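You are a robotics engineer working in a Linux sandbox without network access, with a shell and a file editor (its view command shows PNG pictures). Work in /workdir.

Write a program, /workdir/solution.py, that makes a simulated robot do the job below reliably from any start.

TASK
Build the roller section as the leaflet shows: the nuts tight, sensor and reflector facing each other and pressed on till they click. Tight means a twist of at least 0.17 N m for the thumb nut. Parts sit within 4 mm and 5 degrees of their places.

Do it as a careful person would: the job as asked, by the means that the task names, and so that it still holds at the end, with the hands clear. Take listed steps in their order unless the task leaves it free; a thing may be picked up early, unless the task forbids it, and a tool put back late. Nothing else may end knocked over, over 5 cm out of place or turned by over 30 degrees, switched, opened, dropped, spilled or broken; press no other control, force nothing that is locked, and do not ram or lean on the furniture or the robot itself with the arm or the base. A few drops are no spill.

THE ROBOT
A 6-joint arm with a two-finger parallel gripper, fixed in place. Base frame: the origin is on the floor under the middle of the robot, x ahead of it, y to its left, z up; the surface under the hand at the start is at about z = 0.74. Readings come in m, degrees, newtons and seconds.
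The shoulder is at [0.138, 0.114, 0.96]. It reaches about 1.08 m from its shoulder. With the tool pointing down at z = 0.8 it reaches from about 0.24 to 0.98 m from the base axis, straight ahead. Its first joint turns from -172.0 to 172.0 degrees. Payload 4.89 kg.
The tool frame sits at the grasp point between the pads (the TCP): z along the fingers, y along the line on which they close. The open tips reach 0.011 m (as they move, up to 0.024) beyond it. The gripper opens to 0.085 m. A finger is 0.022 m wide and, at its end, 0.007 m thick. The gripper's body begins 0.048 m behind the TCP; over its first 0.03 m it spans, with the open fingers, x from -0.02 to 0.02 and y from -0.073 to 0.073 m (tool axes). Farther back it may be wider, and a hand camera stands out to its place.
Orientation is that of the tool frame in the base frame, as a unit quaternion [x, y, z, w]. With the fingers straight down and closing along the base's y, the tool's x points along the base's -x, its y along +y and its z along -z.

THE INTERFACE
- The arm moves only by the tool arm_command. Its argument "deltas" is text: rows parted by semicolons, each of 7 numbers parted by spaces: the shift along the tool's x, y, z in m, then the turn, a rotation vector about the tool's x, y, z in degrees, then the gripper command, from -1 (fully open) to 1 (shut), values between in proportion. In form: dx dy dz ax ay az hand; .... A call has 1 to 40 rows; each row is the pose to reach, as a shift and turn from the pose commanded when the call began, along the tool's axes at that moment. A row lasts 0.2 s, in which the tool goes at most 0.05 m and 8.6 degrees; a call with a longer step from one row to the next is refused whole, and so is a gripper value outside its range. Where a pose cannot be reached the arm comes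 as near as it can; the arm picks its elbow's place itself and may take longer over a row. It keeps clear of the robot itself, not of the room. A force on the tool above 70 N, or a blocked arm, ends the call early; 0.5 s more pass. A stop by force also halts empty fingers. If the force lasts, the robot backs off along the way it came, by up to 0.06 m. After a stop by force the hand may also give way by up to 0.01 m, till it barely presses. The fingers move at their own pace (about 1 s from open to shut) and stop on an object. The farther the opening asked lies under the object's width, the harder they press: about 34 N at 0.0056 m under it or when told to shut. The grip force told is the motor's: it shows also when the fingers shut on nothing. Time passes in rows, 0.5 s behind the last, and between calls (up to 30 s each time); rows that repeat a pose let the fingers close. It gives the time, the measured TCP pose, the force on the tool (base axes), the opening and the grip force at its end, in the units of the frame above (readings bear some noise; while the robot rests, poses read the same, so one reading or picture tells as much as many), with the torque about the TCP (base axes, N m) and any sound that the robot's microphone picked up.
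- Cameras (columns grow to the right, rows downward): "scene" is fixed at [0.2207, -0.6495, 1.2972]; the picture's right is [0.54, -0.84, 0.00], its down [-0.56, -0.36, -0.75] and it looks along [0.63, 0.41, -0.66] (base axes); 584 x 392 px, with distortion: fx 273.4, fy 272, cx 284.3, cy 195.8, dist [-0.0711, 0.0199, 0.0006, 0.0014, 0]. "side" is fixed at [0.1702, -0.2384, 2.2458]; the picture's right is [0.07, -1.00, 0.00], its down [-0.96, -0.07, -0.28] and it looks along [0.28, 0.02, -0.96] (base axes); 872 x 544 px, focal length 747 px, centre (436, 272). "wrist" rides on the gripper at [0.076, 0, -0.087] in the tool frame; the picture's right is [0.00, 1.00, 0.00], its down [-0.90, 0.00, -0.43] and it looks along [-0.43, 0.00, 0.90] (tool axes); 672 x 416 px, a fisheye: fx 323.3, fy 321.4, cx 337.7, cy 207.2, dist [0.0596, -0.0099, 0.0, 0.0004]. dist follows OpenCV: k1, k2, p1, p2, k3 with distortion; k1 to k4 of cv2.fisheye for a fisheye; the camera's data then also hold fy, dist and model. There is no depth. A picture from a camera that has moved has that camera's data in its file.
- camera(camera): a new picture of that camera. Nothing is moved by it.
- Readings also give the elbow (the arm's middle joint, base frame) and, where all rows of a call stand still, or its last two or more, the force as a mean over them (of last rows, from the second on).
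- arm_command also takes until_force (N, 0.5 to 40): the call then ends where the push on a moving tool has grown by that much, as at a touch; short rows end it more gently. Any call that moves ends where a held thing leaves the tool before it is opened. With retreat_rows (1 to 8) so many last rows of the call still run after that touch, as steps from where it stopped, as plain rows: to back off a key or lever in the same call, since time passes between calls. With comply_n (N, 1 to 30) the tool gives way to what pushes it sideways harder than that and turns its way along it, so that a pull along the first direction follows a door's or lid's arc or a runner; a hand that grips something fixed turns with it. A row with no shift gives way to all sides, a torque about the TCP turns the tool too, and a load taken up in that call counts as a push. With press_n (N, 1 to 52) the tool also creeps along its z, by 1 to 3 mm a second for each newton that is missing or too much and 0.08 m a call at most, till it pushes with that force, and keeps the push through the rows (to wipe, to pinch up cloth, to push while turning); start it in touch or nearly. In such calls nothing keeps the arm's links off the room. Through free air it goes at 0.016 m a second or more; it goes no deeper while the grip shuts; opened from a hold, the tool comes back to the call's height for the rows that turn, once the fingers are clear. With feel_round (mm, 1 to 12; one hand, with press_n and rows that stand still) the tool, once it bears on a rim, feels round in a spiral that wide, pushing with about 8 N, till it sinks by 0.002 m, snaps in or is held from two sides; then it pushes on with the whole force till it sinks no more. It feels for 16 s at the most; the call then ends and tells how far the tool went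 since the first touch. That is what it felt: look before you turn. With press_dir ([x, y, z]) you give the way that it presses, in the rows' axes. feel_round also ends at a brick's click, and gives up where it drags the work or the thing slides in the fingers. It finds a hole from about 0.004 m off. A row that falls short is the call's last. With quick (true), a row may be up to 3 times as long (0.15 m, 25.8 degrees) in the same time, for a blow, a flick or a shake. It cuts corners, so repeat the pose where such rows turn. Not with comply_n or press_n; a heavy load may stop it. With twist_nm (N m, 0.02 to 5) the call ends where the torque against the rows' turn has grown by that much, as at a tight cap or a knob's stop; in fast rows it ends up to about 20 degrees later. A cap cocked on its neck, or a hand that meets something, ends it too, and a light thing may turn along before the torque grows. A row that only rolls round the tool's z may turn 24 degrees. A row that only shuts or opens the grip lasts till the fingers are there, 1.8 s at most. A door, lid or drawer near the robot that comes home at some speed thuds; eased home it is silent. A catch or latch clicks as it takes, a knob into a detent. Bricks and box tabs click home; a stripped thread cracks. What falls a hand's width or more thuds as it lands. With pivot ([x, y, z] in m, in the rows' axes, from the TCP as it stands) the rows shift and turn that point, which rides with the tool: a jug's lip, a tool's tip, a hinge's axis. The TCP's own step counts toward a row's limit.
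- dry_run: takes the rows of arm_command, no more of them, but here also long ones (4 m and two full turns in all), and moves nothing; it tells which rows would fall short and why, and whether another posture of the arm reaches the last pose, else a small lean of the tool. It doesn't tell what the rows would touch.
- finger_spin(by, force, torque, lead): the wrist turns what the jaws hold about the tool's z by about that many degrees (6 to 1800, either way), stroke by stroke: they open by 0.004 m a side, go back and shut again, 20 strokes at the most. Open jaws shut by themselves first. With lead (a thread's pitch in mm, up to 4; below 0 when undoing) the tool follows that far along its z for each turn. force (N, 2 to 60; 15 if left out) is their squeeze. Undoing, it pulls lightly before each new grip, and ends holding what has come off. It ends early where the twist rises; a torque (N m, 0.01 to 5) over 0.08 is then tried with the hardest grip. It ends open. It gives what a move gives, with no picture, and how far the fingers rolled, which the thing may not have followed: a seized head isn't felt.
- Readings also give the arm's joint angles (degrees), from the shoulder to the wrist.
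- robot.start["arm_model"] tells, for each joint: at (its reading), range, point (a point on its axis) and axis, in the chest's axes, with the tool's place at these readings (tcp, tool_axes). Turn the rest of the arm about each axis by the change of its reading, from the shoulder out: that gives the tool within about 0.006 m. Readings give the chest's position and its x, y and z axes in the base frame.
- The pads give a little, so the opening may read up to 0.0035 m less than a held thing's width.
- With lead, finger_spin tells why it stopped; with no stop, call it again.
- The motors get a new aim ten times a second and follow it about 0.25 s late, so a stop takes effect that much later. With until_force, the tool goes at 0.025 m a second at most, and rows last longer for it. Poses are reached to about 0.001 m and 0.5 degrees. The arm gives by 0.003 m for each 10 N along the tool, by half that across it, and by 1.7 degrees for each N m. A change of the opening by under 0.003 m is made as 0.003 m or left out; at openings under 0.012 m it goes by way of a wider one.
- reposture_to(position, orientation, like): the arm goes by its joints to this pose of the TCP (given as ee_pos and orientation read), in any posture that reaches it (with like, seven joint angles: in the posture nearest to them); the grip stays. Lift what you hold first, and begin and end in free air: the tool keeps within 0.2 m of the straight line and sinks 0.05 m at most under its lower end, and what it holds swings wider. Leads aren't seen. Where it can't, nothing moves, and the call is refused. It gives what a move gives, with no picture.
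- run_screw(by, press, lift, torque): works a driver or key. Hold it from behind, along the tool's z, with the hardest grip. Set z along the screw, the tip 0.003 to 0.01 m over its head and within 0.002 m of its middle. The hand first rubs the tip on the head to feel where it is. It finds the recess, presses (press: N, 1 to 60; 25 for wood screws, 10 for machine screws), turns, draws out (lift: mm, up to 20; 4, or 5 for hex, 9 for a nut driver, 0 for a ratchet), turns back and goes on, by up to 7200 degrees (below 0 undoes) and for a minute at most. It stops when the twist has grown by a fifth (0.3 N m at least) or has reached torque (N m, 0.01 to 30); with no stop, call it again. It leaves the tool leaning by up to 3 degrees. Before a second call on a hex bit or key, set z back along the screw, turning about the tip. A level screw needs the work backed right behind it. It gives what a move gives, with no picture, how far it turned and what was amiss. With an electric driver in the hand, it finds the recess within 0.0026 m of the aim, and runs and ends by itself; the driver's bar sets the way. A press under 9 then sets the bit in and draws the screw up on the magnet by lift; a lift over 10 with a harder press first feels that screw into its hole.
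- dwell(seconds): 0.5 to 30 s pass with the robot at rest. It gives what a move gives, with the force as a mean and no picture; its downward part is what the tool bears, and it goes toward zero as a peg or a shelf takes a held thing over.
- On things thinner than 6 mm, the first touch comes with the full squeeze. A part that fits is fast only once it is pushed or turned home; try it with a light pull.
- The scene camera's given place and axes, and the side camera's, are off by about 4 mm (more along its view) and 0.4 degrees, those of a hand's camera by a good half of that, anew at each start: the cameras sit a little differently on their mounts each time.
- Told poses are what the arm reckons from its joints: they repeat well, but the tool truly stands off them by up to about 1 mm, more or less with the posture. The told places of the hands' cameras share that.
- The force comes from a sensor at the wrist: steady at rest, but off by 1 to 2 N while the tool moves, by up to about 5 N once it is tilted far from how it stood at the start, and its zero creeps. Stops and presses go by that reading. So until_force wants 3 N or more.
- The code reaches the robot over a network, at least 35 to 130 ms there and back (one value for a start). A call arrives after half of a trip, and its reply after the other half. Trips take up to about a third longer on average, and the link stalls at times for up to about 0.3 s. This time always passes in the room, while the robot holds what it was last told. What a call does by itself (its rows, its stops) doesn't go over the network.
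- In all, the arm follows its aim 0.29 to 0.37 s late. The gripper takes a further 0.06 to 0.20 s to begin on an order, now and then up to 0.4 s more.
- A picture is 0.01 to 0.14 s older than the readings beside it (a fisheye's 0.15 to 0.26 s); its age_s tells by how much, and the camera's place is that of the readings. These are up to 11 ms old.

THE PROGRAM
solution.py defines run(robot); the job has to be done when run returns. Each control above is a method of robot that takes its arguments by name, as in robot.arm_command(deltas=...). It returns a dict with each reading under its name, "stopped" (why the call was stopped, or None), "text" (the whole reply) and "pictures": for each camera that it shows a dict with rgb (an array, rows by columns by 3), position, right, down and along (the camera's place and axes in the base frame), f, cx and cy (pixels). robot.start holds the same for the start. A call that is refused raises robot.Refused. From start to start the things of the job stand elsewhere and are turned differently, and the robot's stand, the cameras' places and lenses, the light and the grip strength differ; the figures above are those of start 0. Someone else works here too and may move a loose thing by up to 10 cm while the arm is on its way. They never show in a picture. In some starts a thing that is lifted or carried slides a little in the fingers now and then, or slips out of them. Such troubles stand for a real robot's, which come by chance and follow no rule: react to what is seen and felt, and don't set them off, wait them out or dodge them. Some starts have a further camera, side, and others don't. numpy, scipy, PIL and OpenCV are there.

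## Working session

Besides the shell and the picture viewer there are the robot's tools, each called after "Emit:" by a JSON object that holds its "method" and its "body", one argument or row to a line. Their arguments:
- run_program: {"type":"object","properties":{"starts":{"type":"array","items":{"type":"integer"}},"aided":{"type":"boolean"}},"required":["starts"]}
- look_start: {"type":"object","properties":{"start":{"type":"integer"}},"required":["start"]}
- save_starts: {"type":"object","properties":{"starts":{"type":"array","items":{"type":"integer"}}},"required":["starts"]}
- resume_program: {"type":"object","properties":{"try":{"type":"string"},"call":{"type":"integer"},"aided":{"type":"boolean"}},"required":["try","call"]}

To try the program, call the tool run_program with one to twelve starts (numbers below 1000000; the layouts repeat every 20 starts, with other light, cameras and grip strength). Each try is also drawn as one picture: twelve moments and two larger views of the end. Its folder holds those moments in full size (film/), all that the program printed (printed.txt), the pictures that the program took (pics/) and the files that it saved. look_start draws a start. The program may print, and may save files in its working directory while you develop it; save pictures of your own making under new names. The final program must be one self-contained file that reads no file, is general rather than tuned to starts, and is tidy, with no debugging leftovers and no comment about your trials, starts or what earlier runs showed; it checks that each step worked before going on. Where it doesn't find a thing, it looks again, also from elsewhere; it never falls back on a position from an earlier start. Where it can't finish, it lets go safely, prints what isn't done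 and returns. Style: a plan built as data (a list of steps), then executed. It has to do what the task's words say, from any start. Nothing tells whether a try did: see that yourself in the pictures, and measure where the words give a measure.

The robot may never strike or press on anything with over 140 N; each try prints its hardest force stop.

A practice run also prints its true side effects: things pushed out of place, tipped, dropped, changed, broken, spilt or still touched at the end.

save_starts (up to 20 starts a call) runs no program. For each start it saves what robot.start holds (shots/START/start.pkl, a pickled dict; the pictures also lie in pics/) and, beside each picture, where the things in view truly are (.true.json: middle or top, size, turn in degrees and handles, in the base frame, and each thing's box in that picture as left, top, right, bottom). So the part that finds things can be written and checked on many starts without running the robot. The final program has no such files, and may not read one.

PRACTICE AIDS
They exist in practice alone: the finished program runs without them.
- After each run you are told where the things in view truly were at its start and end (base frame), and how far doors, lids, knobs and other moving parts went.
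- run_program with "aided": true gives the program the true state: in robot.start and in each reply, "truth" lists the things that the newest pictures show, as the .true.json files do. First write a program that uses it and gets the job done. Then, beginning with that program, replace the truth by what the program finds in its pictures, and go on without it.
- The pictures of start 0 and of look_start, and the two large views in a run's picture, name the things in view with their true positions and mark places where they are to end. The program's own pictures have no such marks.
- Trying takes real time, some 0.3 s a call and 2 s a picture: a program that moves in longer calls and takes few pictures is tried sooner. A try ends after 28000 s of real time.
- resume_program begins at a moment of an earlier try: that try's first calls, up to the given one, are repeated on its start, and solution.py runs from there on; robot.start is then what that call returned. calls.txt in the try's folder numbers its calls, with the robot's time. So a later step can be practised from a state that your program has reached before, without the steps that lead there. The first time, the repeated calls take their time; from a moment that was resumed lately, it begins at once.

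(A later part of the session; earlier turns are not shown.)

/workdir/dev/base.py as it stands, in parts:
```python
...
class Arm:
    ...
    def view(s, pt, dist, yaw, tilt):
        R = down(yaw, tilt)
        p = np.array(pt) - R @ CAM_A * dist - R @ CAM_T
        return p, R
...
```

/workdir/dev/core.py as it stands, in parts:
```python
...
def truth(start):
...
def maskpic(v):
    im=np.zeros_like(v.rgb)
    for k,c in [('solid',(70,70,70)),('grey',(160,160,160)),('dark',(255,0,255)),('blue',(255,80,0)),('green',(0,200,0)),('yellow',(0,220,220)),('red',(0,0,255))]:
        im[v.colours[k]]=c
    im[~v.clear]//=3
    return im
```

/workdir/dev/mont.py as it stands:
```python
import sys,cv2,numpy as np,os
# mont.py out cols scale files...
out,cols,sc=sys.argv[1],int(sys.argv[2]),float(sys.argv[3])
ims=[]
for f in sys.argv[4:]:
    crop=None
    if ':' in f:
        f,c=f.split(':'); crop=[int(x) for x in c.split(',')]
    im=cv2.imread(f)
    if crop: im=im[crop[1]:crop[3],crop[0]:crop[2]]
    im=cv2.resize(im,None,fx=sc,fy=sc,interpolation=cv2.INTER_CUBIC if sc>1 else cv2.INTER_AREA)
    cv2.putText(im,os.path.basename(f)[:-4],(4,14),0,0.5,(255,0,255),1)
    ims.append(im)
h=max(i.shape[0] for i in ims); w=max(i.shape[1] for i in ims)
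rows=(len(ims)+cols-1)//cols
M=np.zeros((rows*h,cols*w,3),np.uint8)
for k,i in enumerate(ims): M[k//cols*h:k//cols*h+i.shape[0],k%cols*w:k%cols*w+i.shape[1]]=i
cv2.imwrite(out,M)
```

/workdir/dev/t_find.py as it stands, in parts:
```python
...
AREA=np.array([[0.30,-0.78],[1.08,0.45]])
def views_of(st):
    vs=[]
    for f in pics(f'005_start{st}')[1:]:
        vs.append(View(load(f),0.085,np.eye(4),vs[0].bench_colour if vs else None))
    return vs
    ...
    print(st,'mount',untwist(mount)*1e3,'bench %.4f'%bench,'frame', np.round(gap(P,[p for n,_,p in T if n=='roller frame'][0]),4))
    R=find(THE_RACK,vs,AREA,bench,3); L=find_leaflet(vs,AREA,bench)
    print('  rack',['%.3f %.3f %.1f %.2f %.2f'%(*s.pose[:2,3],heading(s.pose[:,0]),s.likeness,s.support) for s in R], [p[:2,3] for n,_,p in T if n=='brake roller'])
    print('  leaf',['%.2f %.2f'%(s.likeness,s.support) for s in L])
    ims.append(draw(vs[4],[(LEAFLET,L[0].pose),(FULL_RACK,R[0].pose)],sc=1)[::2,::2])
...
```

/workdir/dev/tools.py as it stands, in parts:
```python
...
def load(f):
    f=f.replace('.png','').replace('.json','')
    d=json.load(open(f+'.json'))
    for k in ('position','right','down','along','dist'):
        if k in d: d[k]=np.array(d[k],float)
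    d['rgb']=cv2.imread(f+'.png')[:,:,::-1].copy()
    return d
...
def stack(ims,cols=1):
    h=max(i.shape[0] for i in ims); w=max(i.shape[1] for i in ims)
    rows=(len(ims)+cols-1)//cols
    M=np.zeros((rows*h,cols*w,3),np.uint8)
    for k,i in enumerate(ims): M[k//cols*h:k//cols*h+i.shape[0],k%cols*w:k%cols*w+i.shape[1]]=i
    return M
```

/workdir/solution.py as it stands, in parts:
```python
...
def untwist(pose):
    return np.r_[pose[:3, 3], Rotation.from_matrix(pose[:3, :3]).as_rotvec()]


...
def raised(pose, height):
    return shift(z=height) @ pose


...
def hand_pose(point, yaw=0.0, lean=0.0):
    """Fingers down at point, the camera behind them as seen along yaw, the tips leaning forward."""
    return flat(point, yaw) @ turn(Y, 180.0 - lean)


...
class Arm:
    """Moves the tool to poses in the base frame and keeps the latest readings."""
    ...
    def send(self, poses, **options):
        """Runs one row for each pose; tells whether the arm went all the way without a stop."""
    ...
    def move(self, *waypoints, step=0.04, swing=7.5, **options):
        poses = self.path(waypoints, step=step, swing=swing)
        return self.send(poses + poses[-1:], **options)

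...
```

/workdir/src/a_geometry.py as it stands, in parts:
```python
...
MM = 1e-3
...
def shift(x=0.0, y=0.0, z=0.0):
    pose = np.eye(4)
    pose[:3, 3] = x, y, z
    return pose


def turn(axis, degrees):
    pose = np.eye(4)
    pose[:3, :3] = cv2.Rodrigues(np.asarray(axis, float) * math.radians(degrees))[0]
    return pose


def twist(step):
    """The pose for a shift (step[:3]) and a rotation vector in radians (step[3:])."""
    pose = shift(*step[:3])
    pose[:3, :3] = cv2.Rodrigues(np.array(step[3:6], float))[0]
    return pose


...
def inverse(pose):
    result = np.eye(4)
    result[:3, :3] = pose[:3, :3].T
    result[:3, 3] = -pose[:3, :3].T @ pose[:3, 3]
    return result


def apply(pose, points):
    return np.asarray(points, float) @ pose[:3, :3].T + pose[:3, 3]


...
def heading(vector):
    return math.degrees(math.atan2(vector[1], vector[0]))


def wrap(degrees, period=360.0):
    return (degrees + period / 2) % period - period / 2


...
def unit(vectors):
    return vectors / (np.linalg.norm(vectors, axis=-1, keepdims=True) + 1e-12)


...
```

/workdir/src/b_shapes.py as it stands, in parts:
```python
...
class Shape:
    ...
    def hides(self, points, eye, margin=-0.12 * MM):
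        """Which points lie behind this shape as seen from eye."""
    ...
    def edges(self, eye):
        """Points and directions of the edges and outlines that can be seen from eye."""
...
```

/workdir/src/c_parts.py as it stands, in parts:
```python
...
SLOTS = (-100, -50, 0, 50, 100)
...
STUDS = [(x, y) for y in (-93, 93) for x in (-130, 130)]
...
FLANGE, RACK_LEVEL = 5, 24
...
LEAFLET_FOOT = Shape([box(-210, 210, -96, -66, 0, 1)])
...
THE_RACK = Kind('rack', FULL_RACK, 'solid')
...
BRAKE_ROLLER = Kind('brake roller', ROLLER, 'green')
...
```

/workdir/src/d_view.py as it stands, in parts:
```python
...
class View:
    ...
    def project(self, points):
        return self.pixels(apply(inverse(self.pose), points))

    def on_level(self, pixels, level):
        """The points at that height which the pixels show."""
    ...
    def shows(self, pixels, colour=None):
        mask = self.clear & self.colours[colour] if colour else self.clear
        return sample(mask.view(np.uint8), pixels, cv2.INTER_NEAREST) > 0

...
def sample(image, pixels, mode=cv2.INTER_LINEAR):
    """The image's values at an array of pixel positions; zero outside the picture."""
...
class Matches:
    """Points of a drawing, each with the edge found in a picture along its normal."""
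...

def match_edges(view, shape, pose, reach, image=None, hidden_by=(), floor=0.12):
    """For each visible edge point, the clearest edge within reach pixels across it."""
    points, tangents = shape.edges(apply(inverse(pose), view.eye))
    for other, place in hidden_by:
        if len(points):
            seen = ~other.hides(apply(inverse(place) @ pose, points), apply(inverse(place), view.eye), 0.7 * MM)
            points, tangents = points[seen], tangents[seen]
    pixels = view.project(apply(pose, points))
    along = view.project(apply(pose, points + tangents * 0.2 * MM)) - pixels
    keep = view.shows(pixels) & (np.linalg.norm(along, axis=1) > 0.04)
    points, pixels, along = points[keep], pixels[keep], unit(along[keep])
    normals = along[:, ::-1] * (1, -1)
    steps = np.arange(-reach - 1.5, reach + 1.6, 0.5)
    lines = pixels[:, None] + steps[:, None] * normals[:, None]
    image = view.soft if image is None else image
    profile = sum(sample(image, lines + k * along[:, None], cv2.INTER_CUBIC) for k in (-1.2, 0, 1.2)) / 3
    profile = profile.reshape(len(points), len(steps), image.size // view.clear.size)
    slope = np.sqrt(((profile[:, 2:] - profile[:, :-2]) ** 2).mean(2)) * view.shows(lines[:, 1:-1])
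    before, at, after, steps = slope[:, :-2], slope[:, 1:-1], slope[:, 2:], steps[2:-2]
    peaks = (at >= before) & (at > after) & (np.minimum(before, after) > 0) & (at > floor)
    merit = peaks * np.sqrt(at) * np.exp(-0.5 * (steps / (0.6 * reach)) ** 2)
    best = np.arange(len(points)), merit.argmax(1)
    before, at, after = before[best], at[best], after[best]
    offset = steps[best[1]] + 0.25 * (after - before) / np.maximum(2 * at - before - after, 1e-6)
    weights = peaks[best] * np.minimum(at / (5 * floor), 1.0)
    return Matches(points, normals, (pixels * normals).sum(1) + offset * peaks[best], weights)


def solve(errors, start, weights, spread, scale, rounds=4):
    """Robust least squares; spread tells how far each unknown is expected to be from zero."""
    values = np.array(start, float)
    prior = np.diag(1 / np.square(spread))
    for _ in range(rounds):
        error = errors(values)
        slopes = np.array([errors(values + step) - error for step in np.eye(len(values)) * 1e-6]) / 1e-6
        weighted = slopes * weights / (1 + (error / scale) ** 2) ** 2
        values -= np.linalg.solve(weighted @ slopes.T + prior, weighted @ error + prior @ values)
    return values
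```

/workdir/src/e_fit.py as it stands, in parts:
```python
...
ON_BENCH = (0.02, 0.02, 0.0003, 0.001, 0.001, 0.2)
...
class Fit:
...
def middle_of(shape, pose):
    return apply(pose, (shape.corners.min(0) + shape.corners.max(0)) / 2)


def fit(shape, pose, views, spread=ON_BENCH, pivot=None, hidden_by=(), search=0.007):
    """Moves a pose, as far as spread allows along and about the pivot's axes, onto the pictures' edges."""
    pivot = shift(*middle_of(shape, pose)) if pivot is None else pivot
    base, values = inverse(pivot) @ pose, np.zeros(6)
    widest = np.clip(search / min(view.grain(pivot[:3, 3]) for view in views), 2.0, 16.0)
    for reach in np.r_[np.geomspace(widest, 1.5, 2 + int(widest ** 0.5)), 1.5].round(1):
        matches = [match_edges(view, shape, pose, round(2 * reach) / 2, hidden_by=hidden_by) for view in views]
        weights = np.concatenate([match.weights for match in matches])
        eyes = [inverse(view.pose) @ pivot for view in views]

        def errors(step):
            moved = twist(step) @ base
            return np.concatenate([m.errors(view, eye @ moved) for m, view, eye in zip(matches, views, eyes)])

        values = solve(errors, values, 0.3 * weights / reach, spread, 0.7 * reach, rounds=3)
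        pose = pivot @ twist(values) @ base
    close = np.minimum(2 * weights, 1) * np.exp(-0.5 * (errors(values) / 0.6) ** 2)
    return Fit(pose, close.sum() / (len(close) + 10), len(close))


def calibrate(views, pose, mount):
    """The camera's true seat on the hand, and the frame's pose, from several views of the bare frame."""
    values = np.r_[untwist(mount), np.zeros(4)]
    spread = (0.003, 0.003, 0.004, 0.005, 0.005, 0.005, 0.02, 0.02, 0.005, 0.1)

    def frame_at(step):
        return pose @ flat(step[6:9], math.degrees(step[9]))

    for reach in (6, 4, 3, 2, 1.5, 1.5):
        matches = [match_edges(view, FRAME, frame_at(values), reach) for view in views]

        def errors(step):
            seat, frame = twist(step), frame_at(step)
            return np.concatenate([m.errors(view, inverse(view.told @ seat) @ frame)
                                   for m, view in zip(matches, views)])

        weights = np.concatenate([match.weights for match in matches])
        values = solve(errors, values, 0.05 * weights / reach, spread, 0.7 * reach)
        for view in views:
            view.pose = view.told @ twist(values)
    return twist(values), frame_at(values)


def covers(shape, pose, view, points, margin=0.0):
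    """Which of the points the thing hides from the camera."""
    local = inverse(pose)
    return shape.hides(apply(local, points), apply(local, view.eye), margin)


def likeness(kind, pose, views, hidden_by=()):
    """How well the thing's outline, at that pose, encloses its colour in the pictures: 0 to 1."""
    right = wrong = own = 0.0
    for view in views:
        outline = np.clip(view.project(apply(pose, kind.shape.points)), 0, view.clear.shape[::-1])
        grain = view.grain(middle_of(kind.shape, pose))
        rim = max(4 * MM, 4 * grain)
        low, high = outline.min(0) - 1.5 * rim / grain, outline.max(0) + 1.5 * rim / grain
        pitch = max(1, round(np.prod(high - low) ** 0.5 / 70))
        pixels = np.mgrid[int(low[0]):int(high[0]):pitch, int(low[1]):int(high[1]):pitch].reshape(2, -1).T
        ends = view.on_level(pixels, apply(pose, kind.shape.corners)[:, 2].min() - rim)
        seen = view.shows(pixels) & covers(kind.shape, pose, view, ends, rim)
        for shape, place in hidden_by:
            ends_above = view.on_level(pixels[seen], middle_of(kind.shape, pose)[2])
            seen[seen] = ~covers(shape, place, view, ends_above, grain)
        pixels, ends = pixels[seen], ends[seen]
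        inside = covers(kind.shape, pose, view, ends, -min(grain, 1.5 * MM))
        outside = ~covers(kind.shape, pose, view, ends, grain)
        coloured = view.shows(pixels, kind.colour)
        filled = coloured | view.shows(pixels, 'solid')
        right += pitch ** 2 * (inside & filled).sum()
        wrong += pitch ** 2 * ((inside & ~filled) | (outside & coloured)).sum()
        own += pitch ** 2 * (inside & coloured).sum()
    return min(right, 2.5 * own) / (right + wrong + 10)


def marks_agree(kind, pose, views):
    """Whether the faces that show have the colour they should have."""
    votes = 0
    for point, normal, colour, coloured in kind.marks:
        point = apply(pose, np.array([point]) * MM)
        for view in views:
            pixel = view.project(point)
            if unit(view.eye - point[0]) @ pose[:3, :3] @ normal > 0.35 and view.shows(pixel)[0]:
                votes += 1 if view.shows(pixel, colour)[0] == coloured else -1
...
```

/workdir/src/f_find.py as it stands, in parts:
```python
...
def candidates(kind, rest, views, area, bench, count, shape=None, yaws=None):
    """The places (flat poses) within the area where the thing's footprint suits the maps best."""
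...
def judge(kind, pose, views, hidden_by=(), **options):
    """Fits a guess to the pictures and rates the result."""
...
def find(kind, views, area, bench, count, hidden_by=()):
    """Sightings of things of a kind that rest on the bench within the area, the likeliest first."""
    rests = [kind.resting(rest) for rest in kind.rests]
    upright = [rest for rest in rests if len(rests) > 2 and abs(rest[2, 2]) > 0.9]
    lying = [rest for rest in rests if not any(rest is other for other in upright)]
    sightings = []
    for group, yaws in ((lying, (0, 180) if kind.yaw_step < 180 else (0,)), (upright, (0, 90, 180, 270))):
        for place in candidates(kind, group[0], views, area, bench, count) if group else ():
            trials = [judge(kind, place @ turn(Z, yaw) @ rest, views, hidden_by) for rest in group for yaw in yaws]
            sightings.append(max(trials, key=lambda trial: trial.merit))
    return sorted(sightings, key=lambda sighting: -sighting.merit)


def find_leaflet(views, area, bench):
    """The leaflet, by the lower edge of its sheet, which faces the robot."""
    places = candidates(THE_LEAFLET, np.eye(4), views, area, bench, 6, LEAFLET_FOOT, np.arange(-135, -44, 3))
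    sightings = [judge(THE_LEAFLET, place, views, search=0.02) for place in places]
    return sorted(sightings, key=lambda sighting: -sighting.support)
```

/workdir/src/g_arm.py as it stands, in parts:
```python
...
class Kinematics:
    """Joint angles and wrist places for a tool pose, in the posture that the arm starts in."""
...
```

View /workdir/v/a.png

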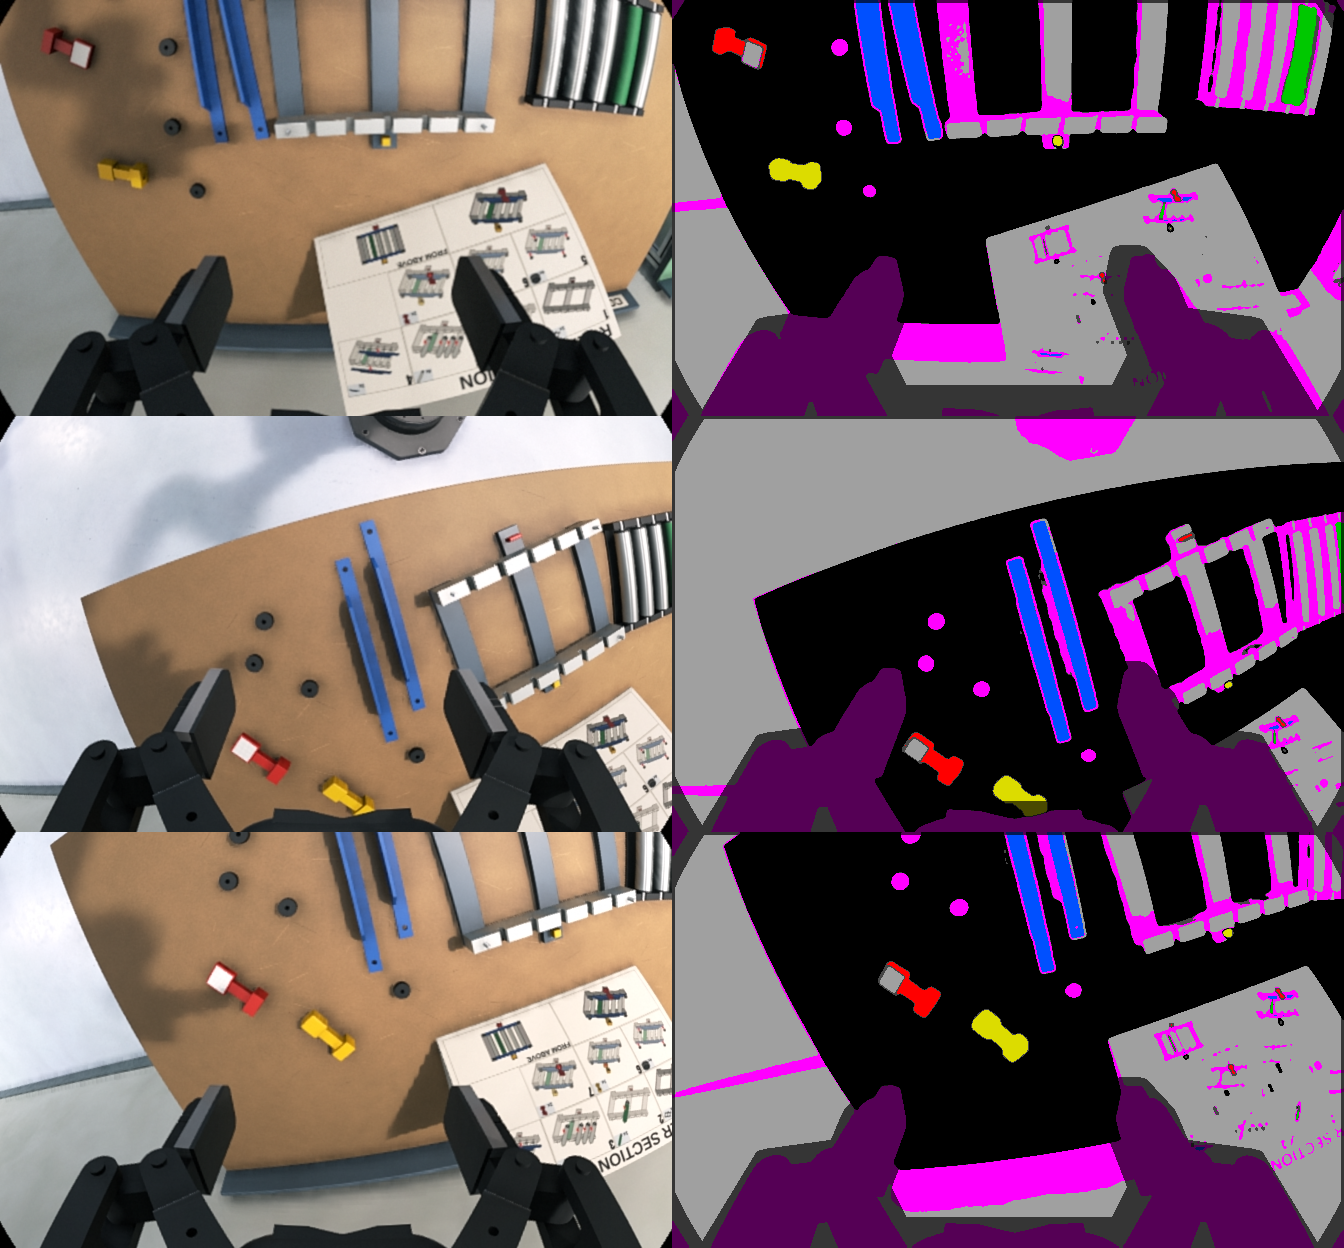

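```bash
cd /workdir; export OMP_NUM_THREADS=1 OPENBLAS_NUM_THREADS=1; python3 - <<'E'
s=open('src/d_view.py').read()
a=s.index('def match_edges'); b=s.index('def solve')
s=s[:a]+'''def covers(shape, pose, view, points, margin=0.0):
    """Which of the points the thing hides from the camera."""
    local = inverse(pose)
    return shape.hides(apply(local, points), apply(local, view.eye), margin)


def visible_edges(view, shape, pose, hidden_by):
    """Points on the thing's visible edges, with their pixels and the edges' directions there."""
    points, tangents = shape.edges(apply(inverse(pose), view.eye))
    seen = view.shows(view.project(apply(pose, points)))
    for other, place in hidden_by:
        seen[seen] = ~covers(other, place, view, apply(pose, points[seen]), 0.7 * MM)
    pixels = view.project(apply(pose, points))
    along = view.project(apply(pose, points + tangents * 0.2 * MM)) - pixels
    seen &= np.linalg.norm(along, axis=1) > 0.03
    return points[seen], pixels[seen], unit(along[seen])


def match_outline(view, shape, pose, reach, hidden_by=()):
    """For each point of the outline, the nearest place across it where the bare bench begins."""
    points, pixels, along = visible_edges(view, shape, pose, hidden_by)
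    normals = along[:, ::-1] * (1, -1)
    level = apply(pose, shape.corners)[:, 2].min() - 0.01
    ahead, behind = (covers(shape, pose, view, view.on_level(pixels + k * normals, level)) for k in (2, -2))
    normals[ahead] *= -1
    steps = np.arange(-reach, reach + 1)
    lines = pixels[:, None] + steps[:, None] * normals[:, None]
    solid = view.shows(lines, 'solid')
    merit = (solid[:, :-1] & ~solid[:, 1:] & view.shows(lines[:, 1:])) / (1 + abs(steps[:-1]))
    weights = 1.0 * ((ahead != behind) & merit.any(1))
    return Matches(points, normals, (pixels * normals).sum(1) + steps[merit.argmax(1)], weights)


def match_edges(view, shape, pose, reach, hidden_by=(), floor=0.12):
    """For each visible edge point, the clearest edge within reach pixels across it."""
    points, pixels, along = visible_edges(view, shape, pose, hidden_by)
    normals = along[:, ::-1] * (1, -1)
    steps = np.arange(-reach - 1.5, reach + 1.6, 0.5)
    lines = pixels[:, None] + steps[:, None] * normals[:, None]
    profile = sum(sample(view.soft, lines + k * along[:, None], cv2.INTER_CUBIC) for k in (-1.2, 0, 1.2)) / 3
    slope = np.sqrt(((profile[:, 2:] - profile[:, :-2]) ** 2).mean(2)) * view.shows(lines[:, 1:-1])
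    before, at, after, steps = slope[:, :-2], slope[:, 1:-1], slope[:, 2:], steps[2:-2]
    peaks = (at >= before) & (at > after) & (np.minimum(before, after) > 0) & (at > floor)
    merit = peaks * np.sqrt(at) * np.exp(-0.5 * (steps / (0.6 * reach)) ** 2)
    best = np.arange(len(points)), merit.argmax(1)
    before, at, after = before[best], at[best], after[best]
    offset = steps[best[1]] + 0.25 * (after - before) / np.maximum(2 * at - before - after, 1e-6)
    weights = peaks[best] * np.minimum(at / (5 * floor), 1.0)
    return Matches(points, normals, (pixels * normals).sum(1) + offset * peaks[best], weights)


'''+s[b:]
open('src/d_view.py','w').write(s)
s=open('src/e_fit.py').read()
a=s.index('def covers'); b=s.index('def likeness'); s=s[:a]+s[b:]
a=s.index('def fit('); b=s.index('def calibrate')
s=s[:a]+'''def fit(shape, pose, views, spread=ON_BENCH, pivot=None, hidden_by=(), search=0.003, outline=0.0):
    """Moves a pose onto the pictures' edges, as far as spread allows along and about the pivot's axes.

    It looks for edges up to search away, and before that for the thing's outline up to outline away.
    """
    pivot = shift(*middle_of(shape, pose)) if pivot is None else pivot
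    base, values = inverse(pivot) @ pose, np.zeros(6)
    eyes = [inverse(view.pose) @ pivot for view in views]
    grain = min(view.grain(pivot[:3, 3]) for view in views)
    widest = np.clip(search / grain, 3.0, 16.0)
    stages = [(match_outline, max(4, round(outline / grain * part))) for part in (1, 0.7, 0.4) if outline]
    stages += [(match_edges, round(2 * reach) / 2) for reach in np.geomspace(widest, 1.5, 2 + int(widest ** 0.5))]
    for matcher, reach in stages + stages[-1:]:
        matches = [matcher(view, shape, pose, reach, hidden_by) for view in views]
        weights = np.concatenate([match.weights for match in matches])

        def errors(step):
            moved = twist(step) @ base
            return np.concatenate([m.errors(view, eye @ moved) for m, view, eye in zip(matches, views, eyes)])

        values = solve(errors, values, 0.3 * weights / reach, spread, 0.8 * reach, rounds=3)
        pose = pivot @ twist(values) @ base
    close = np.minimum(2 * weights, 1) * np.exp(-0.5 * (errors(values) / 0.6) ** 2)
    return Fit(pose, close.sum() / (len(close) + 10), len(close))


'''+s[b:]
open('src/e_fit.py','w').write(s)
s=open('src/f_find.py').read()
s=s.replace("trials = [judge(kind, place @ turn(Z, yaw) @ rest, views, hidden_by) for rest in group for yaw in yaws]","trials = [judge(kind, place @ turn(Z, yaw) @ rest, views, hidden_by, outline=0.012)\n                      for rest in group for yaw in yaws]")
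s=s.replace("6, LEAFLET_FOOT","12, LEAFLET_FOOT").replace("search=0.02)","search=0.006, outline=0.03)")
s+='''

def find_rack(views, area, bench):
    """The full rack, by the brake roller that lies in one of its slots."""
    seat = shift(z=RACK_LEVEL * MM)
    sightings = []
    for place in candidates(BRAKE_ROLLER, seat, views, area, bench, 2):
        place = judge(BRAKE_ROLLER, place @ seat, views, search=0.008).pose @ inverse(seat)
        sightings += [judge(THE_RACK, place @ shift(x * MM), views, outline=0.006) for x in SLOTS]
    return sorted(sightings, key=lambda sighting: -sighting.merit)
'''
open('src/f_find.py','w').write(s)
s=open('dev/t_find.py').read()
s=s.replace("R=find(THE_RACK,vs,AREA,bench,3)","R=find_rack(vs,AREA,bench)[:2]").replace("for s in L])","for s in L[:4]],L[0].pose[:2,3])")
open('dev/t_find.py','w').write(s)
E
cd dev; (python3 t_find.py 21 22 23 24 25 28 > ../v/o1.txt &  python3 t_find.py 29 31 35 37 38 39 > ../v/o2.txt; wait); cat ../v/o1.txt ../v/o2.txt
```

```text
21 mount [-0.4331  0.5803  2.6199  3.5241 -0.0459 -1.6566] bench 0.7408 frame [0.0023 0.0398]
  rack ['0.679 0.317 90.3 0.98 0.56', '0.679 0.366 90.4 0.81 0.44'] [array([0.68 , 0.364])]
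  leaf ['0.98 0.62', '0.98 0.62', '0.98 0.62', '0.88 0.38'] [1.0411 0.0913]
   side guide 2/0° 1.00 0.75 | 2/0° 1.00 0.73 | 417/129° 0.00 0.35
   thumb nut 2/0° 0.98 0.72 | 2/0° 0.91 0.71 | 2/0° 0.92 0.67 | 2/0° 0.82 0.63 | 306/0° 0.89 0.14 | 529/0° 0.74 0.38 | 758/0° 0.71 0.38
   sensor 2/1° 0.98 0.68 | 74/120° 0.49 0.30
   reflector 1/1° 0.98 0.62 | 80/124° 0.75 0.25
22 mount [-0.0391  0.4469 -2.9344  1.5112  1.9611  2.3762] bench 0.7425 frame [0.0027 0.024 ]
  rack ['0.680 0.266 90.2 0.98 0.57', '0.680 0.315 90.1 0.82 0.50'] [array([0.68 , 0.314])]
  leaf ['0.99 0.71', '0.99 0.71', '0.97 0.54', '0.97 0.54'] [1.0493 0.0231]
   side guide 2/0° 1.00 0.76 | 3/0° 1.00 0.76
   thumb nut 3/0° 0.96 0.69 | 3/0° 0.97 0.67 | 3/0° 0.92 0.65 | 3/0° 0.84 0.59 | 487/0° 0.77 0.39 | 686/0° 0.75 0.37 | 239/0° 0.00 0.16
   sensor 2/0° 0.96 0.55 | 101/114° 0.52 0.19
   reflector 3/1° 0.99 0.64 | 80/109° 0.78 0.37
23 mount [-0.5835  0.264  -3.8937  3.3692  0.5747 -2.4531] bench 0.7406 frame [0.0026 0.2796]
  rack ['0.677 0.164 90.2 0.99 0.55', '0.677 0.114 90.2 0.83 0.44'] [array([0.68 , 0.214])]
  leaf ['0.99 0.67', '0.99 0.67', '0.99 0.67', '0.99 0.67'] [ 1.0374 -0.0983]
   side guide 3/0° 1.00 0.94 | 3/0° 0.99 0.74 | 415/124° 0.00 0.33
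   thumb nut 2/0° 0.95 0.77 | 3/0° 0.95 0.75 | 3/0° 0.93 0.76 | 3/0° 0.85 0.68 | 346/0° 0.81 0.38 | 416/0° 0.82 0.30 | 356/0° 0.11 0.19
   sensor 3/1° 0.98 0.67 | 22/118° 0.48 0.19
   reflector 3/1° 0.99 0.68 | 23/178° 0.59 0.23
24 mount [ 0.0464  0.5092  0.7006  0.557  -0.939  -0.815 ] bench 0.7395 frame [0.0029 0.0658]
  rack ['0.527 0.163 90.0 0.97 0.55', '0.527 0.213 89.9 0.80 0.47'] [array([0.53 , 0.214])]
  leaf ['0.94 0.51', '0.94 0.51', '0.94 0.51', '0.94 0.51'] [ 0.8859 -0.0814]
   side guide 3/0° 0.98 0.84 | 3/0° 0.99 0.72
   thumb nut 3/0° 0.96 0.69 | 3/0° 0.81 0.67 | 3/0° 0.83 0.59 | 3/0° 0.81 0.64 | 718/0° 0.64 0.40 | 413/0° 0.35 0.25 | 586/0° 0.33 0.29
   sensor 4/0° 0.93 0.62 | 19/130° 0.81 0.27
   reflector 2/1° 0.97 0.59 | 21/125° 0.74 0.25
25 mount [ 0.0043  5.0476 -6.1945 -0.0882  1.0137 -0.9067] bench 0.7413 frame [0.003  0.2104]
  rack ['0.632 0.212 90.0 0.98 0.54', '0.632 0.261 90.0 0.80 0.44'] [array([0.63 , 0.264])]
  leaf ['0.97 0.63', '0.97 0.63', '0.97 0.63', '0.97 0.63'] [ 1.0178 -0.0528]
   side guide 3/0° 1.00 0.75 | 3/0° 1.00 0.69 | 482/141° 0.03 0.25
   thumb nut 3/0° 0.95 0.76 | 3/0° 0.96 0.71 | 3/0° 0.95 0.70 | 3/0° 0.82 0.59 | 378/0° 0.90 0.19 | 760/0° 0.69 0.41 | 758/0° 0.67 0.29
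   sensor 3/0° 0.98 0.70 | 75/126° 0.57 0.24
   reflector 4/1° 0.99 0.68 | 20/177° 0.67 0.21
28 mount [ 1.1656  0.9632 -3.3785 -0.919  -0.8147  2.3329] bench 0.7401 frame [0.0006 0.5705]
  rack ['0.529 0.214 90.0 0.98 0.56', '0.529 0.264 89.9 0.80 0.45'] [array([0.53 , 0.264])]
  leaf ['0.95 0.53', '0.95 0.53', '0.95 0.53', '0.95 0.53'] [ 0.9073 -0.0818]
   side guide 1/0° 0.99 0.87 | 0/0° 1.00 0.84 | 431/135° 0.05 0.26
   thumb nut 1/0° 0.97 0.77 | 0/0° 0.96 0.68 | 1/0° 0.90 0.73 | 0/0° 0.87 0.69 | 404/0° 0.88 0.44 | 680/0° 0.75 0.40 | 369/0° 0.00 0.28
   sensor 0/0° 0.94 0.84 | 100/120° 0.88 0.50
   reflector 0/1° 1.00 0.66 | 20/96° 0.66 0.18
29 mount [ 0.993  -0.5765 -1.8741 -1.3214  0.5259 -1.076 ] bench 0.7413 frame [0.0023 0.1484]
  rack ['0.528 0.266 90.0 0.98 0.58', '0.528 0.316 90.0 0.79 0.50'] [array([0.53 , 0.314])]
  leaf ['0.96 0.51', '0.96 0.51', '0.96 0.51', '0.96 0.51'] [ 0.8981 -0.0751]
   side guide 2/0° 1.00 0.88 | 2/0° 1.00 0.83 | 349/123° 0.04 0.44
   thumb nut 2/0° 0.95 0.69 | 2/0° 0.93 0.71 | 2/0° 0.88 0.71 | 465/0° 0.86 0.45 | 792/0° 0.78 0.50 | 507/0° 0.83 0.30 | 560/0° 0.76 0.40
   sensor 2/0° 0.98 0.76 | 24/180° 0.83 0.39
   reflector 2/1° 0.99 0.64 | 21/122° 0.83 0.32
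31 mount [ 1.0878 -0.1742 -0.3472  0.4699  1.7312 -2.4543] bench 0.7410 frame [0.0017 0.3941]
  rack ['0.679 0.165 90.1 0.99 0.54', '0.679 0.115 90.1 0.82 0.44'] [array([0.68 , 0.214])]
  leaf ['0.97 0.62', '0.39 0.11', '0.42 0.09', '0.23 0.09'] [ 1.0498 -0.1809]
   side guide 2/0° 1.00 0.87 | 2/1° 1.00 0.78 | 308/118° 0.00 0.32
   thumb nut 2/0° 0.98 0.77 | 2/0° 0.97 0.74 | 2/0° 0.93 0.70 | 3/0° 0.83 0.67 | 565/0° 0.80 0.37 | 491/0° 0.72 0.38 | 577/0° 0.76 0.12
   sensor 1/0° 0.95 0.81 | 104/120° 0.86 0.53
   reflector 1/1° 0.99 0.64 | 20/180° 0.79 0.37
35 mount [-0.9845 -1.258  -0.6784  2.401   0.9911 -1.6059] bench 0.7399 frame [0.002  0.3351]
  rack ['0.681 0.313 90.2 0.98 0.44', '0.680 0.363 90.3 0.81 0.42'] [array([0.68 , 0.364])]
  leaf ['0.98 0.65', '0.38 0.08', '0.38 0.07', '0.38 0.07'] [1.0352 0.0946]
   side guide 2/0° 1.00 0.79 | 2/0° 1.00 0.72 | 403/129° 0.00 0.34
   thumb nut 3/0° 0.97 0.75 | 3/0° 0.95 0.70 | 3/0° 0.92 0.68 | 2/0° 0.94 0.62 | 549/0° 0.71 0.40 | 299/0° 0.83 0.14 | 770/0° 0.70 0.37
   sensor 1/0° 0.95 0.64 | 84/116° 0.72 0.33
   reflector 2/1° 0.99 0.65 | 23/176° 0.60 0.25
37 mount [ 0.6877 -0.8954  2.672  -2.1117  0.875   2.8204] bench 0.7364 frame [0.0038 0.1387]
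  rack ['0.728 0.264 90.3 0.99 0.58', '0.728 0.313 90.3 0.84 0.51'] [array([0.73 , 0.314])]
  leaf ['0.25 0.10', '0.25 0.09'] [ 0.6033 -0.3443]
   side guide 4/0° 0.98 0.87 | 4/0° 0.99 0.81 | 369/104° 0.00 0.35
   thumb nut 4/0° 0.98 0.58 | 4/0° 0.95 0.60 | 4/0° 0.82 0.62 | 4/0° 0.84 0.55 | 206/0° 0.68 0.45 | 375/0° 0.59 0.38 | 127/0° 0.53 0.26
   sensor 4/0° 0.97 0.57 | 71/107° 0.62 0.23
   reflector 4/1° 0.99 0.53 | 24/96° 0.69 0.20
38 mount [-0.1745  1.6809 -0.3726  2.1986 -2.8877  0.4135] bench 0.7398 frame [0.001 0.052]
  rack ['0.630 0.315 90.1 0.99 0.63', '0.630 0.365 90.0 0.81 0.53'] [array([0.63 , 0.364])]
  leaf ['0.97 0.64', '0.97 0.64', '0.97 0.64', '0.97 0.64'] [1.0053 0.1112]
   side guide 1/0° 1.00 0.81 | 1/0° 1.00 0.79 | 572/118° 0.00 0.37
   thumb nut 1/0° 0.98 0.74 | 1/0° 0.96 0.76 | 1/0° 0.91 0.69 | 1/0° 0.91 0.66 | 412/0° 0.75 0.39 | 547/0° 0.59 0.35 | 166/0° 0.00 0.13
   sensor 1/0° 0.99 0.57 | 107/123° 0.67 0.21
   reflector 1/1° 0.97 0.74 | 20/125° 0.58 0.22
39 mount [ 0.049   0.6678  0.5494 -2.9868 -0.9786  0.0648] bench 0.7415 frame [0.002  0.4193]
  rack ['0.681 0.264 90.2 0.98 0.56', '0.681 0.314 90.1 0.82 0.49'] [array([0.68 , 0.314])]
  leaf ['0.97 0.63', '0.97 0.63', '0.97 0.63', '0.97 0.62'] [ 1.0559 -0.1728]
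   side guide 2/0° 0.99 0.72 | 2/0° 0.99 0.71 | 290/118° 0.00 0.35
   thumb nut 3/0° 0.98 0.72 | 2/0° 0.92 0.67 | 3/0° 0.91 0.65 | 2/0° 0.82 0.64 | 408/0° 0.81 0.34 | 338/0° 0.78 0.40 | 529/0° 0.75 0.33
   sensor 2/1° 0.98 0.57 | 17/121° 0.61 0.20
   reflector 3/2° 0.99 0.62 | 21/96° 0.73 0.28
```

```bash
cd /workdir/dev; export OMP_NUM_THREADS=1 OPENBLAS_NUM_THREADS=1; python3 - <<'E'
from t_find import *
ims=[]
v=views_of(37)[4]; ims+=[v.rgb[:,:,::-1],maskpic(v)]; print(v.bench_colour)
vs=views_of(29)
for v in (vs[2],vs[3]): ims+= [v.rgb[:,:,::-1],maskpic(v)]
cv2.imwrite('../v/a.png',stack(ims,2))
E
```

```text
[ 0.1184 -0.2488  5.0545]
```

View /workdir/v/a.png

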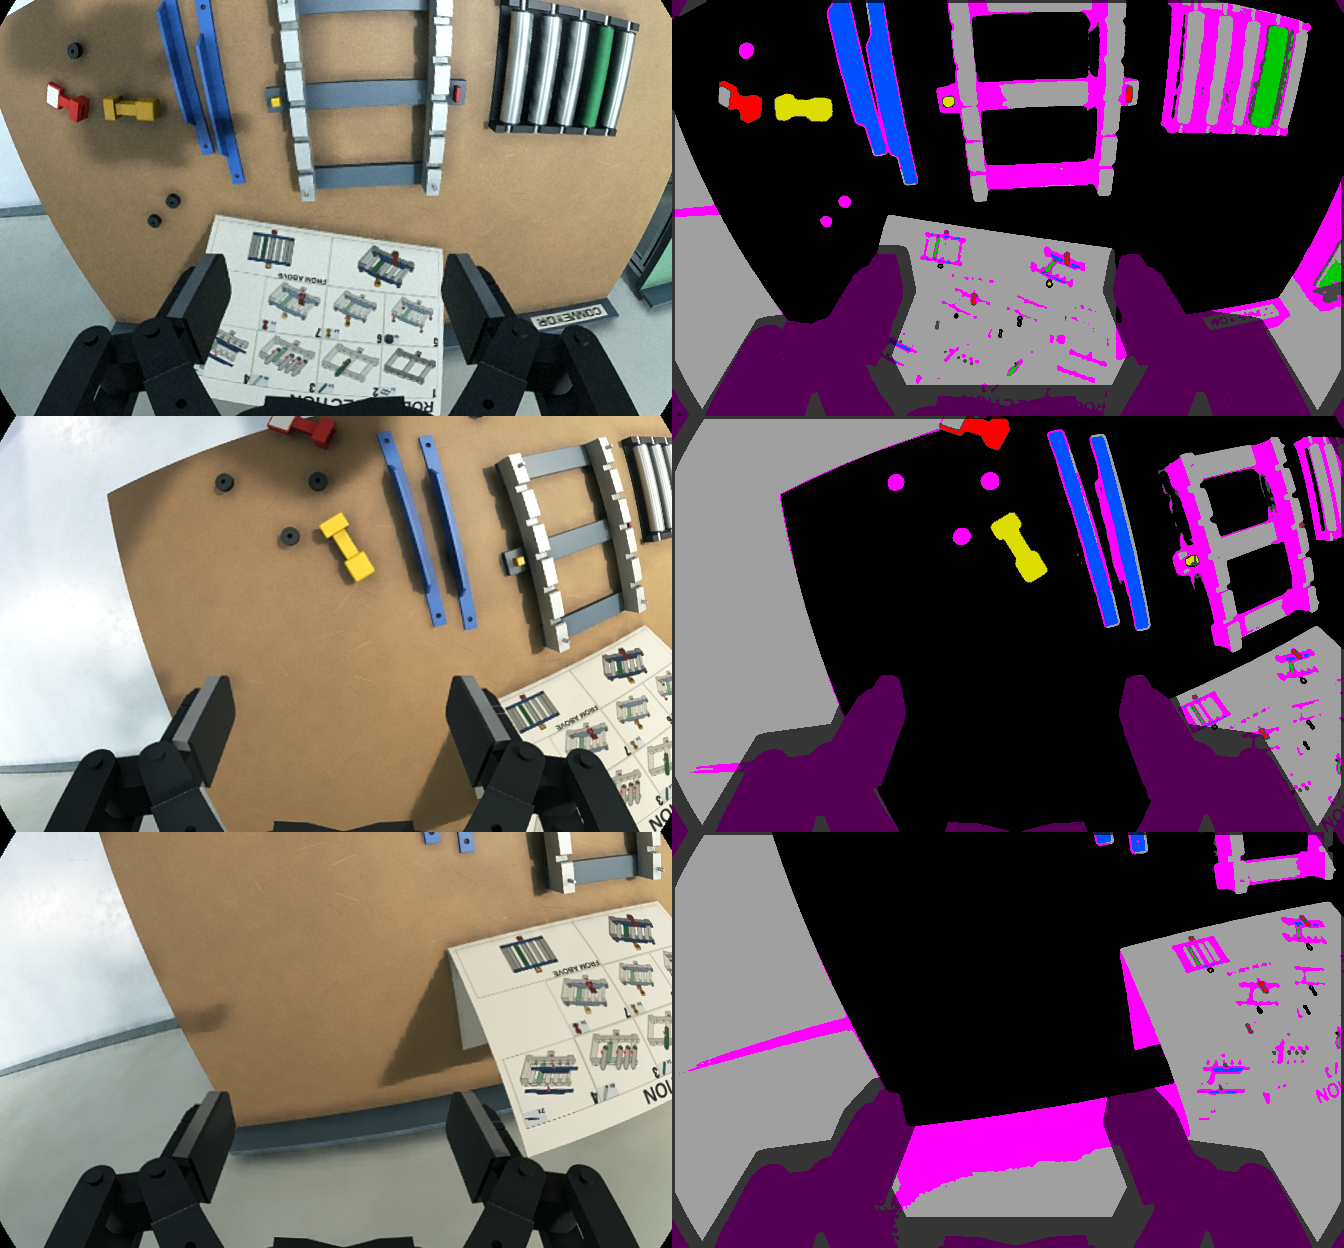

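```bash
cd /workdir/dev; export OMP_NUM_THREADS=1 OPENBLAS_NUM_THREADS=1; python3 - <<'E'
from core import *
for st in range(20):
    S=pickle.load(open(f'../shots/{st}/start.pkl','rb')); K=Kinematics(S); out=[]
    for n,sh,p in truth(st):
        m=middle_of(sh,p); r=np.linalg.norm((m-K.base)[:2]); az=heading(m-K.base)
        if r>0.87 or r<0.42:
            ax=p[:3,2] if n in('beam sensor','reflector') else p[:3,0]
            out.append('%s r=%.3f %s'%(n.split()[-1],r,'' if 'nut' in n else 'head at %.0f'%wrap(heading(ax)-az)))
        if n=='roller frame':
            rr=[np.linalg.norm((apply(p,np.array([*s,0])*MM)-K.base)[:2]) for s in STUDS+[(0,124),(0,-124)]]
            out.append('frame r %.2f..%.2f'%(min(rr),max(rr)))
    print(st,K.base[:2],'; '.join(out))
print(K.limits)
E
```

```text
0 [ 0.0601 -0.0001] frame r 0.41..0.66; nut r=0.870 ; sensor r=0.986 head at 96
1 [0.06   0.0001] frame r 0.52..0.77; nut r=0.904 ; sensor r=0.917 head at -75
2 [ 0.0599 -0.0001] frame r 0.52..0.79; nut r=0.976 ; sensor r=0.888 head at 42
3 [ 0.0601 -0.0001] frame r 0.52..0.79; nut r=0.895 ; sensor r=0.997 head at -117; reflector r=0.972 head at -101
4 [ 0.06   -0.0001] frame r 0.34..0.62; nut r=0.926 
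5 [ 0.06   -0.0001] frame r 0.51..0.80; nut r=1.007 
6 [ 0.06   -0.0001] frame r 0.41..0.70; nut r=0.954 ; nut r=0.893 
7 [0.06 0.  ] frame r 0.40..0.65
8 [0.0599 0.0001] frame r 0.36..0.67
9 [ 0.0601 -0.0001] frame r 0.40..0.68; nut r=0.345 
10 [0.0601 0.0001] frame r 0.47..0.72; nut r=0.954 ; nut r=0.926 
11 [0.0597 0.    ] frame r 0.49..0.73; nut r=0.998 ; reflector r=0.923 head at -1
12 [0.0601 0.0001] frame r 0.48..0.72; nut r=1.013 ; nut r=0.898 
13 [0.06   0.0001] frame r 0.50..0.76; nut r=0.979 ; nut r=0.988 
14 [ 0.06   -0.0001] frame r 0.49..0.74; nut r=0.877 ; reflector r=0.937 head at -86
15 [0.06 0.  ] frame r 0.44..0.69
16 [ 0.0598 -0.0002] frame r 0.45..0.72
17 [0.0601 0.0002] frame r 0.58..0.85; nut r=1.009 ; nut r=0.948 
18 [0.06 0.  ] frame r 0.48..0.76; guide r=0.957 head at -74
19 [0.06   0.0001] frame r 0.53..0.84; nut r=0.935 ; reflector r=0.970 head at -4
[[-170.  170.]
 [ -95.  112.]
 [   2.  164.]
 [ -66.  273.]
 [-170.  170.]
 [-175.  175.]]
```

```bash
cd /workdir; python3 dev/mont.py v/a.png 2 1.4 runs/005_start21/film/$(ls runs/005_start21/film | sed -n 6p) ; ls runs/005_start21/film; python3 - <<'E'
import pickle
L=pickle.load(open('/workdir/runs/005_start21/log.pkl','rb'))
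print(L[0][3]['text']); print(L[0][3].keys())
E
```

```text
00_0s.png
01_0s.png
02_7s.png
03_7s.png
04_7s.png
05_7s.png
06_15s.png
07_15s.png
08_15s.png
09_15s.png
10_15s.png
11_15s.png
time_s: 4.6
ee_pos: [0.6719, 0.2271, 1.0877]
orientation: [-0.067, 0.99, -0.008, -0.121]
contact_force: [-0.5, -0.6, -0.4]
ft_torque: [0.06, -0.03, 0.02]
opening: 0.0853
grasp_force: 0.1
joint angles: [8.5, 29.3, 0.0, 58.4, 73.8, 89.9, 0.6]
elbow: [0.2651, 0.0379, 1.3312]
joints allow a turn about the tool's z of: [170.0, -170.0]
chest position: [0.0, 0.0001, 0.9601]
chest axes: [[1.0, 0.0001, 0.0], [-0.0001, 1.0, 0.0], [0.0, 0.0, 1.0]]
dict_keys(['stopped', 'text', 'time_s', 'ee_pos', 'orientation', 'contact_force', 'ft_torque', 'opening', 'grasp_force', 'joint angles', 'elbow', "joints allow a turn about the tool's z of", 'chest position', 'chest axes'])
```

View /workdir/v/a.png

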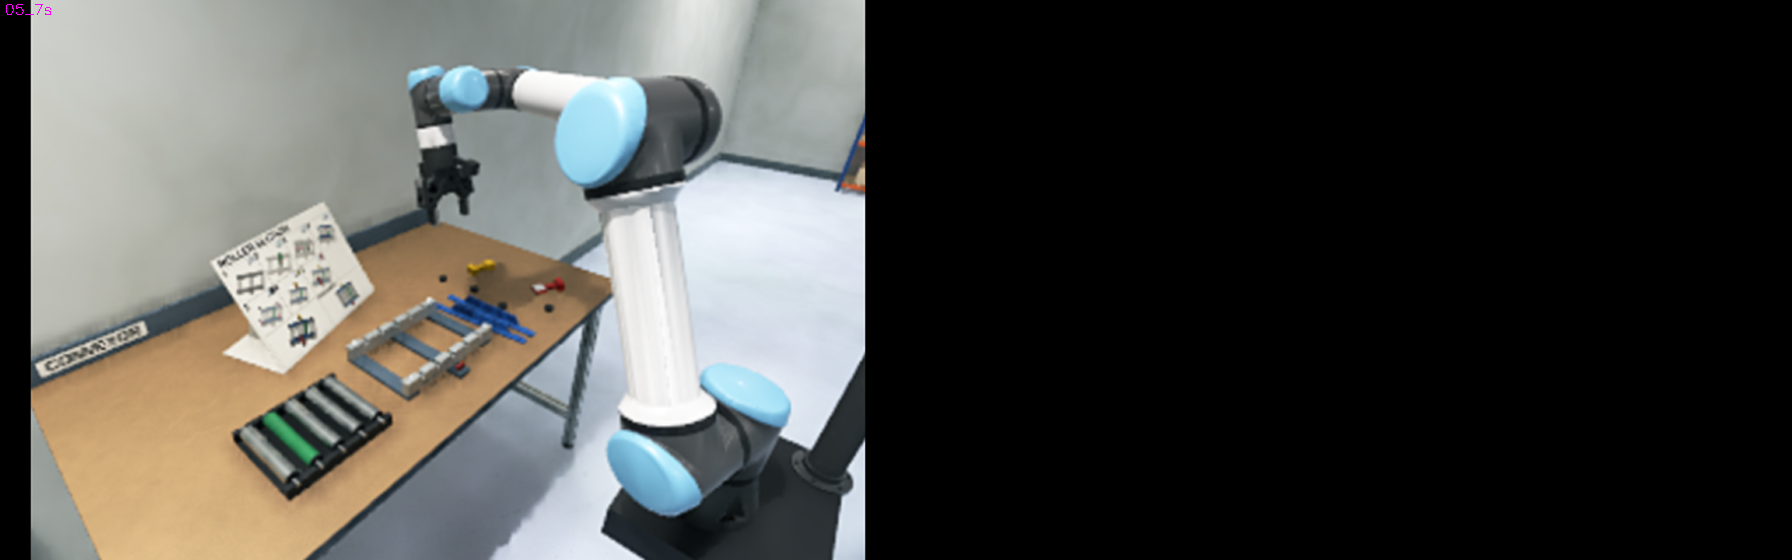

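```bash
cd /workdir; cat > dev/e3.py <<'E'

def err(a, g):
    e = a.pose @ inverse(g)
    return np.r_[(a.pose[:3, 3] - g[:3, 3]) * 1e3, np.degrees(untwist(e)[3:])].round(2)

def run(robot):
    np.set_printoptions(suppress=True, linewidth=200)
    a = Arm(robot)
    f = open('trace.txt', 'w')
    for x, y, yaw in [(0.5, -0.1, 90), (0.8, 0.1, -10), (0.62, -0.3, -80)]:
        g = hand_pose((x, y, 0.92), yaw)
        a.move(g, g, g); print('move', err(a, g), file=f)
        for k in range(3):
            a.send([g] * 3); print(' again', err(a, g), file=f)
        aim = g
        for k in range(3):
            aim = aim @ inverse(a.pose) @ g if k else g
            a.send([raised(aim, 0.004), raised(aim, 0.008), raised(aim, 0.004), aim, aim, aim]); print(' dither', err(a, g), file=f)
        low = raised(g, -0.025)
        a.move(low, step=0.005); print(' down', err(a, low), file=f)
        a.move(g); print(' up', err(a, g), file=f)
        a.move(low, step=0.003, until_force=6); print(' down guarded', err(a, low), file=f)
        a.move(g); print(' up', err(a, g), file=f)
        for d in (0.0003, 0.0006, 0.001, 0.002):
            for ax in (X, Y):
                g2 = shift(*ax * d) @ a.pose
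                a.send([g2] * 3); print(' step', d, ax, err(a, g2), file=f)
        for d in (0.1, 0.2, 0.5, -0.2):
            g2 = a.pose @ turn(Z, d)
            a.send([g2] * 3); print(' turn', d, err(a, g2), file=f)
    f.close()
E
cat src/*.py dev/e3.py > solution.py
```

```text
(no output)
```

Emit:
{"method": "run_program", "body": {
  "starts": [0]
}}

```text
start 0: the program ran to its end; ended at 108 s after 69 calls; force stops 0; side effects: none; picture: runs/006_start0/film.png
truly, at the start (base frame, m): roller frame middle [0.565, -0.156, 0.77], turned -92.0 degrees; steel roller middle [0.58, 0.264, 0.764], turned -90.0 degrees; steel roller middle [0.58, 0.114, 0.764], turned -90.0 degrees; steel roller middle [0.58, 0.066, 0.764], turned -90.0 degrees; brake roller middle [0.58, 0.214, 0.764], turned -90.0 degrees; steel roller middle [0.58, 0.164, 0.764], turned -90.0 degrees; side guide middle [0.577, -0.389, 0.755], turned 174.0 degrees; side guide middle [0.707, -0.493, 0.755], turned 171.0 degrees; thumb nut middle [0.567, -0.562, 0.748], turned -151.0 degrees; thumb nut middle [0.502, -0.625, 0.748], turned 27.0 degrees; thumb nut middle [0.776, -0.244, 0.748], turned -84.0 degrees; thumb nut middle [0.675, -0.616, 0.748], turned 6.0 degrees; beam sensor middle [0.833, -0.613, 0.754], turned 148.0 degrees; reflector middle [0.467, -0.505, 0.751], turned -134.0 degrees
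truly, at the end (base frame, m): roller frame middle [0.565, -0.156, 0.77], turned -92.0 degrees; steel roller middle [0.58, 0.264, 0.764], turned -90.0 degrees; steel roller middle [0.58, 0.114, 0.764], turned -90.0 degrees; steel roller middle [0.58, 0.066, 0.764], turned -90.0 degrees; brake roller middle [0.58, 0.214, 0.764], turned -90.0 degrees; steel roller middle [0.58, 0.164, 0.764], turned -90.0 degrees; side guide middle [0.577, -0.389, 0.755], turned 174.0 degrees; side guide middle [0.707, -0.493, 0.755], turned 171.0 degrees; thumb nut middle [0.567, -0.562, 0.748], turned -151.0 degrees; thumb nut middle [0.502, -0.625, 0.748], turned 27.0 degrees; thumb nut middle [0.776, -0.244, 0.748], turned -84.0 degrees; thumb nut middle [0.675, -0.616, 0.748], turned 6.0 degrees; beam sensor middle [0.833, -0.613, 0.754], turned 148.0 degrees; reflector middle [0.467, -0.505, 0.751], turned -134.0 degrees; leaflet middle [0.96, -0.163, 0.873], turned -103.0 degrees
```

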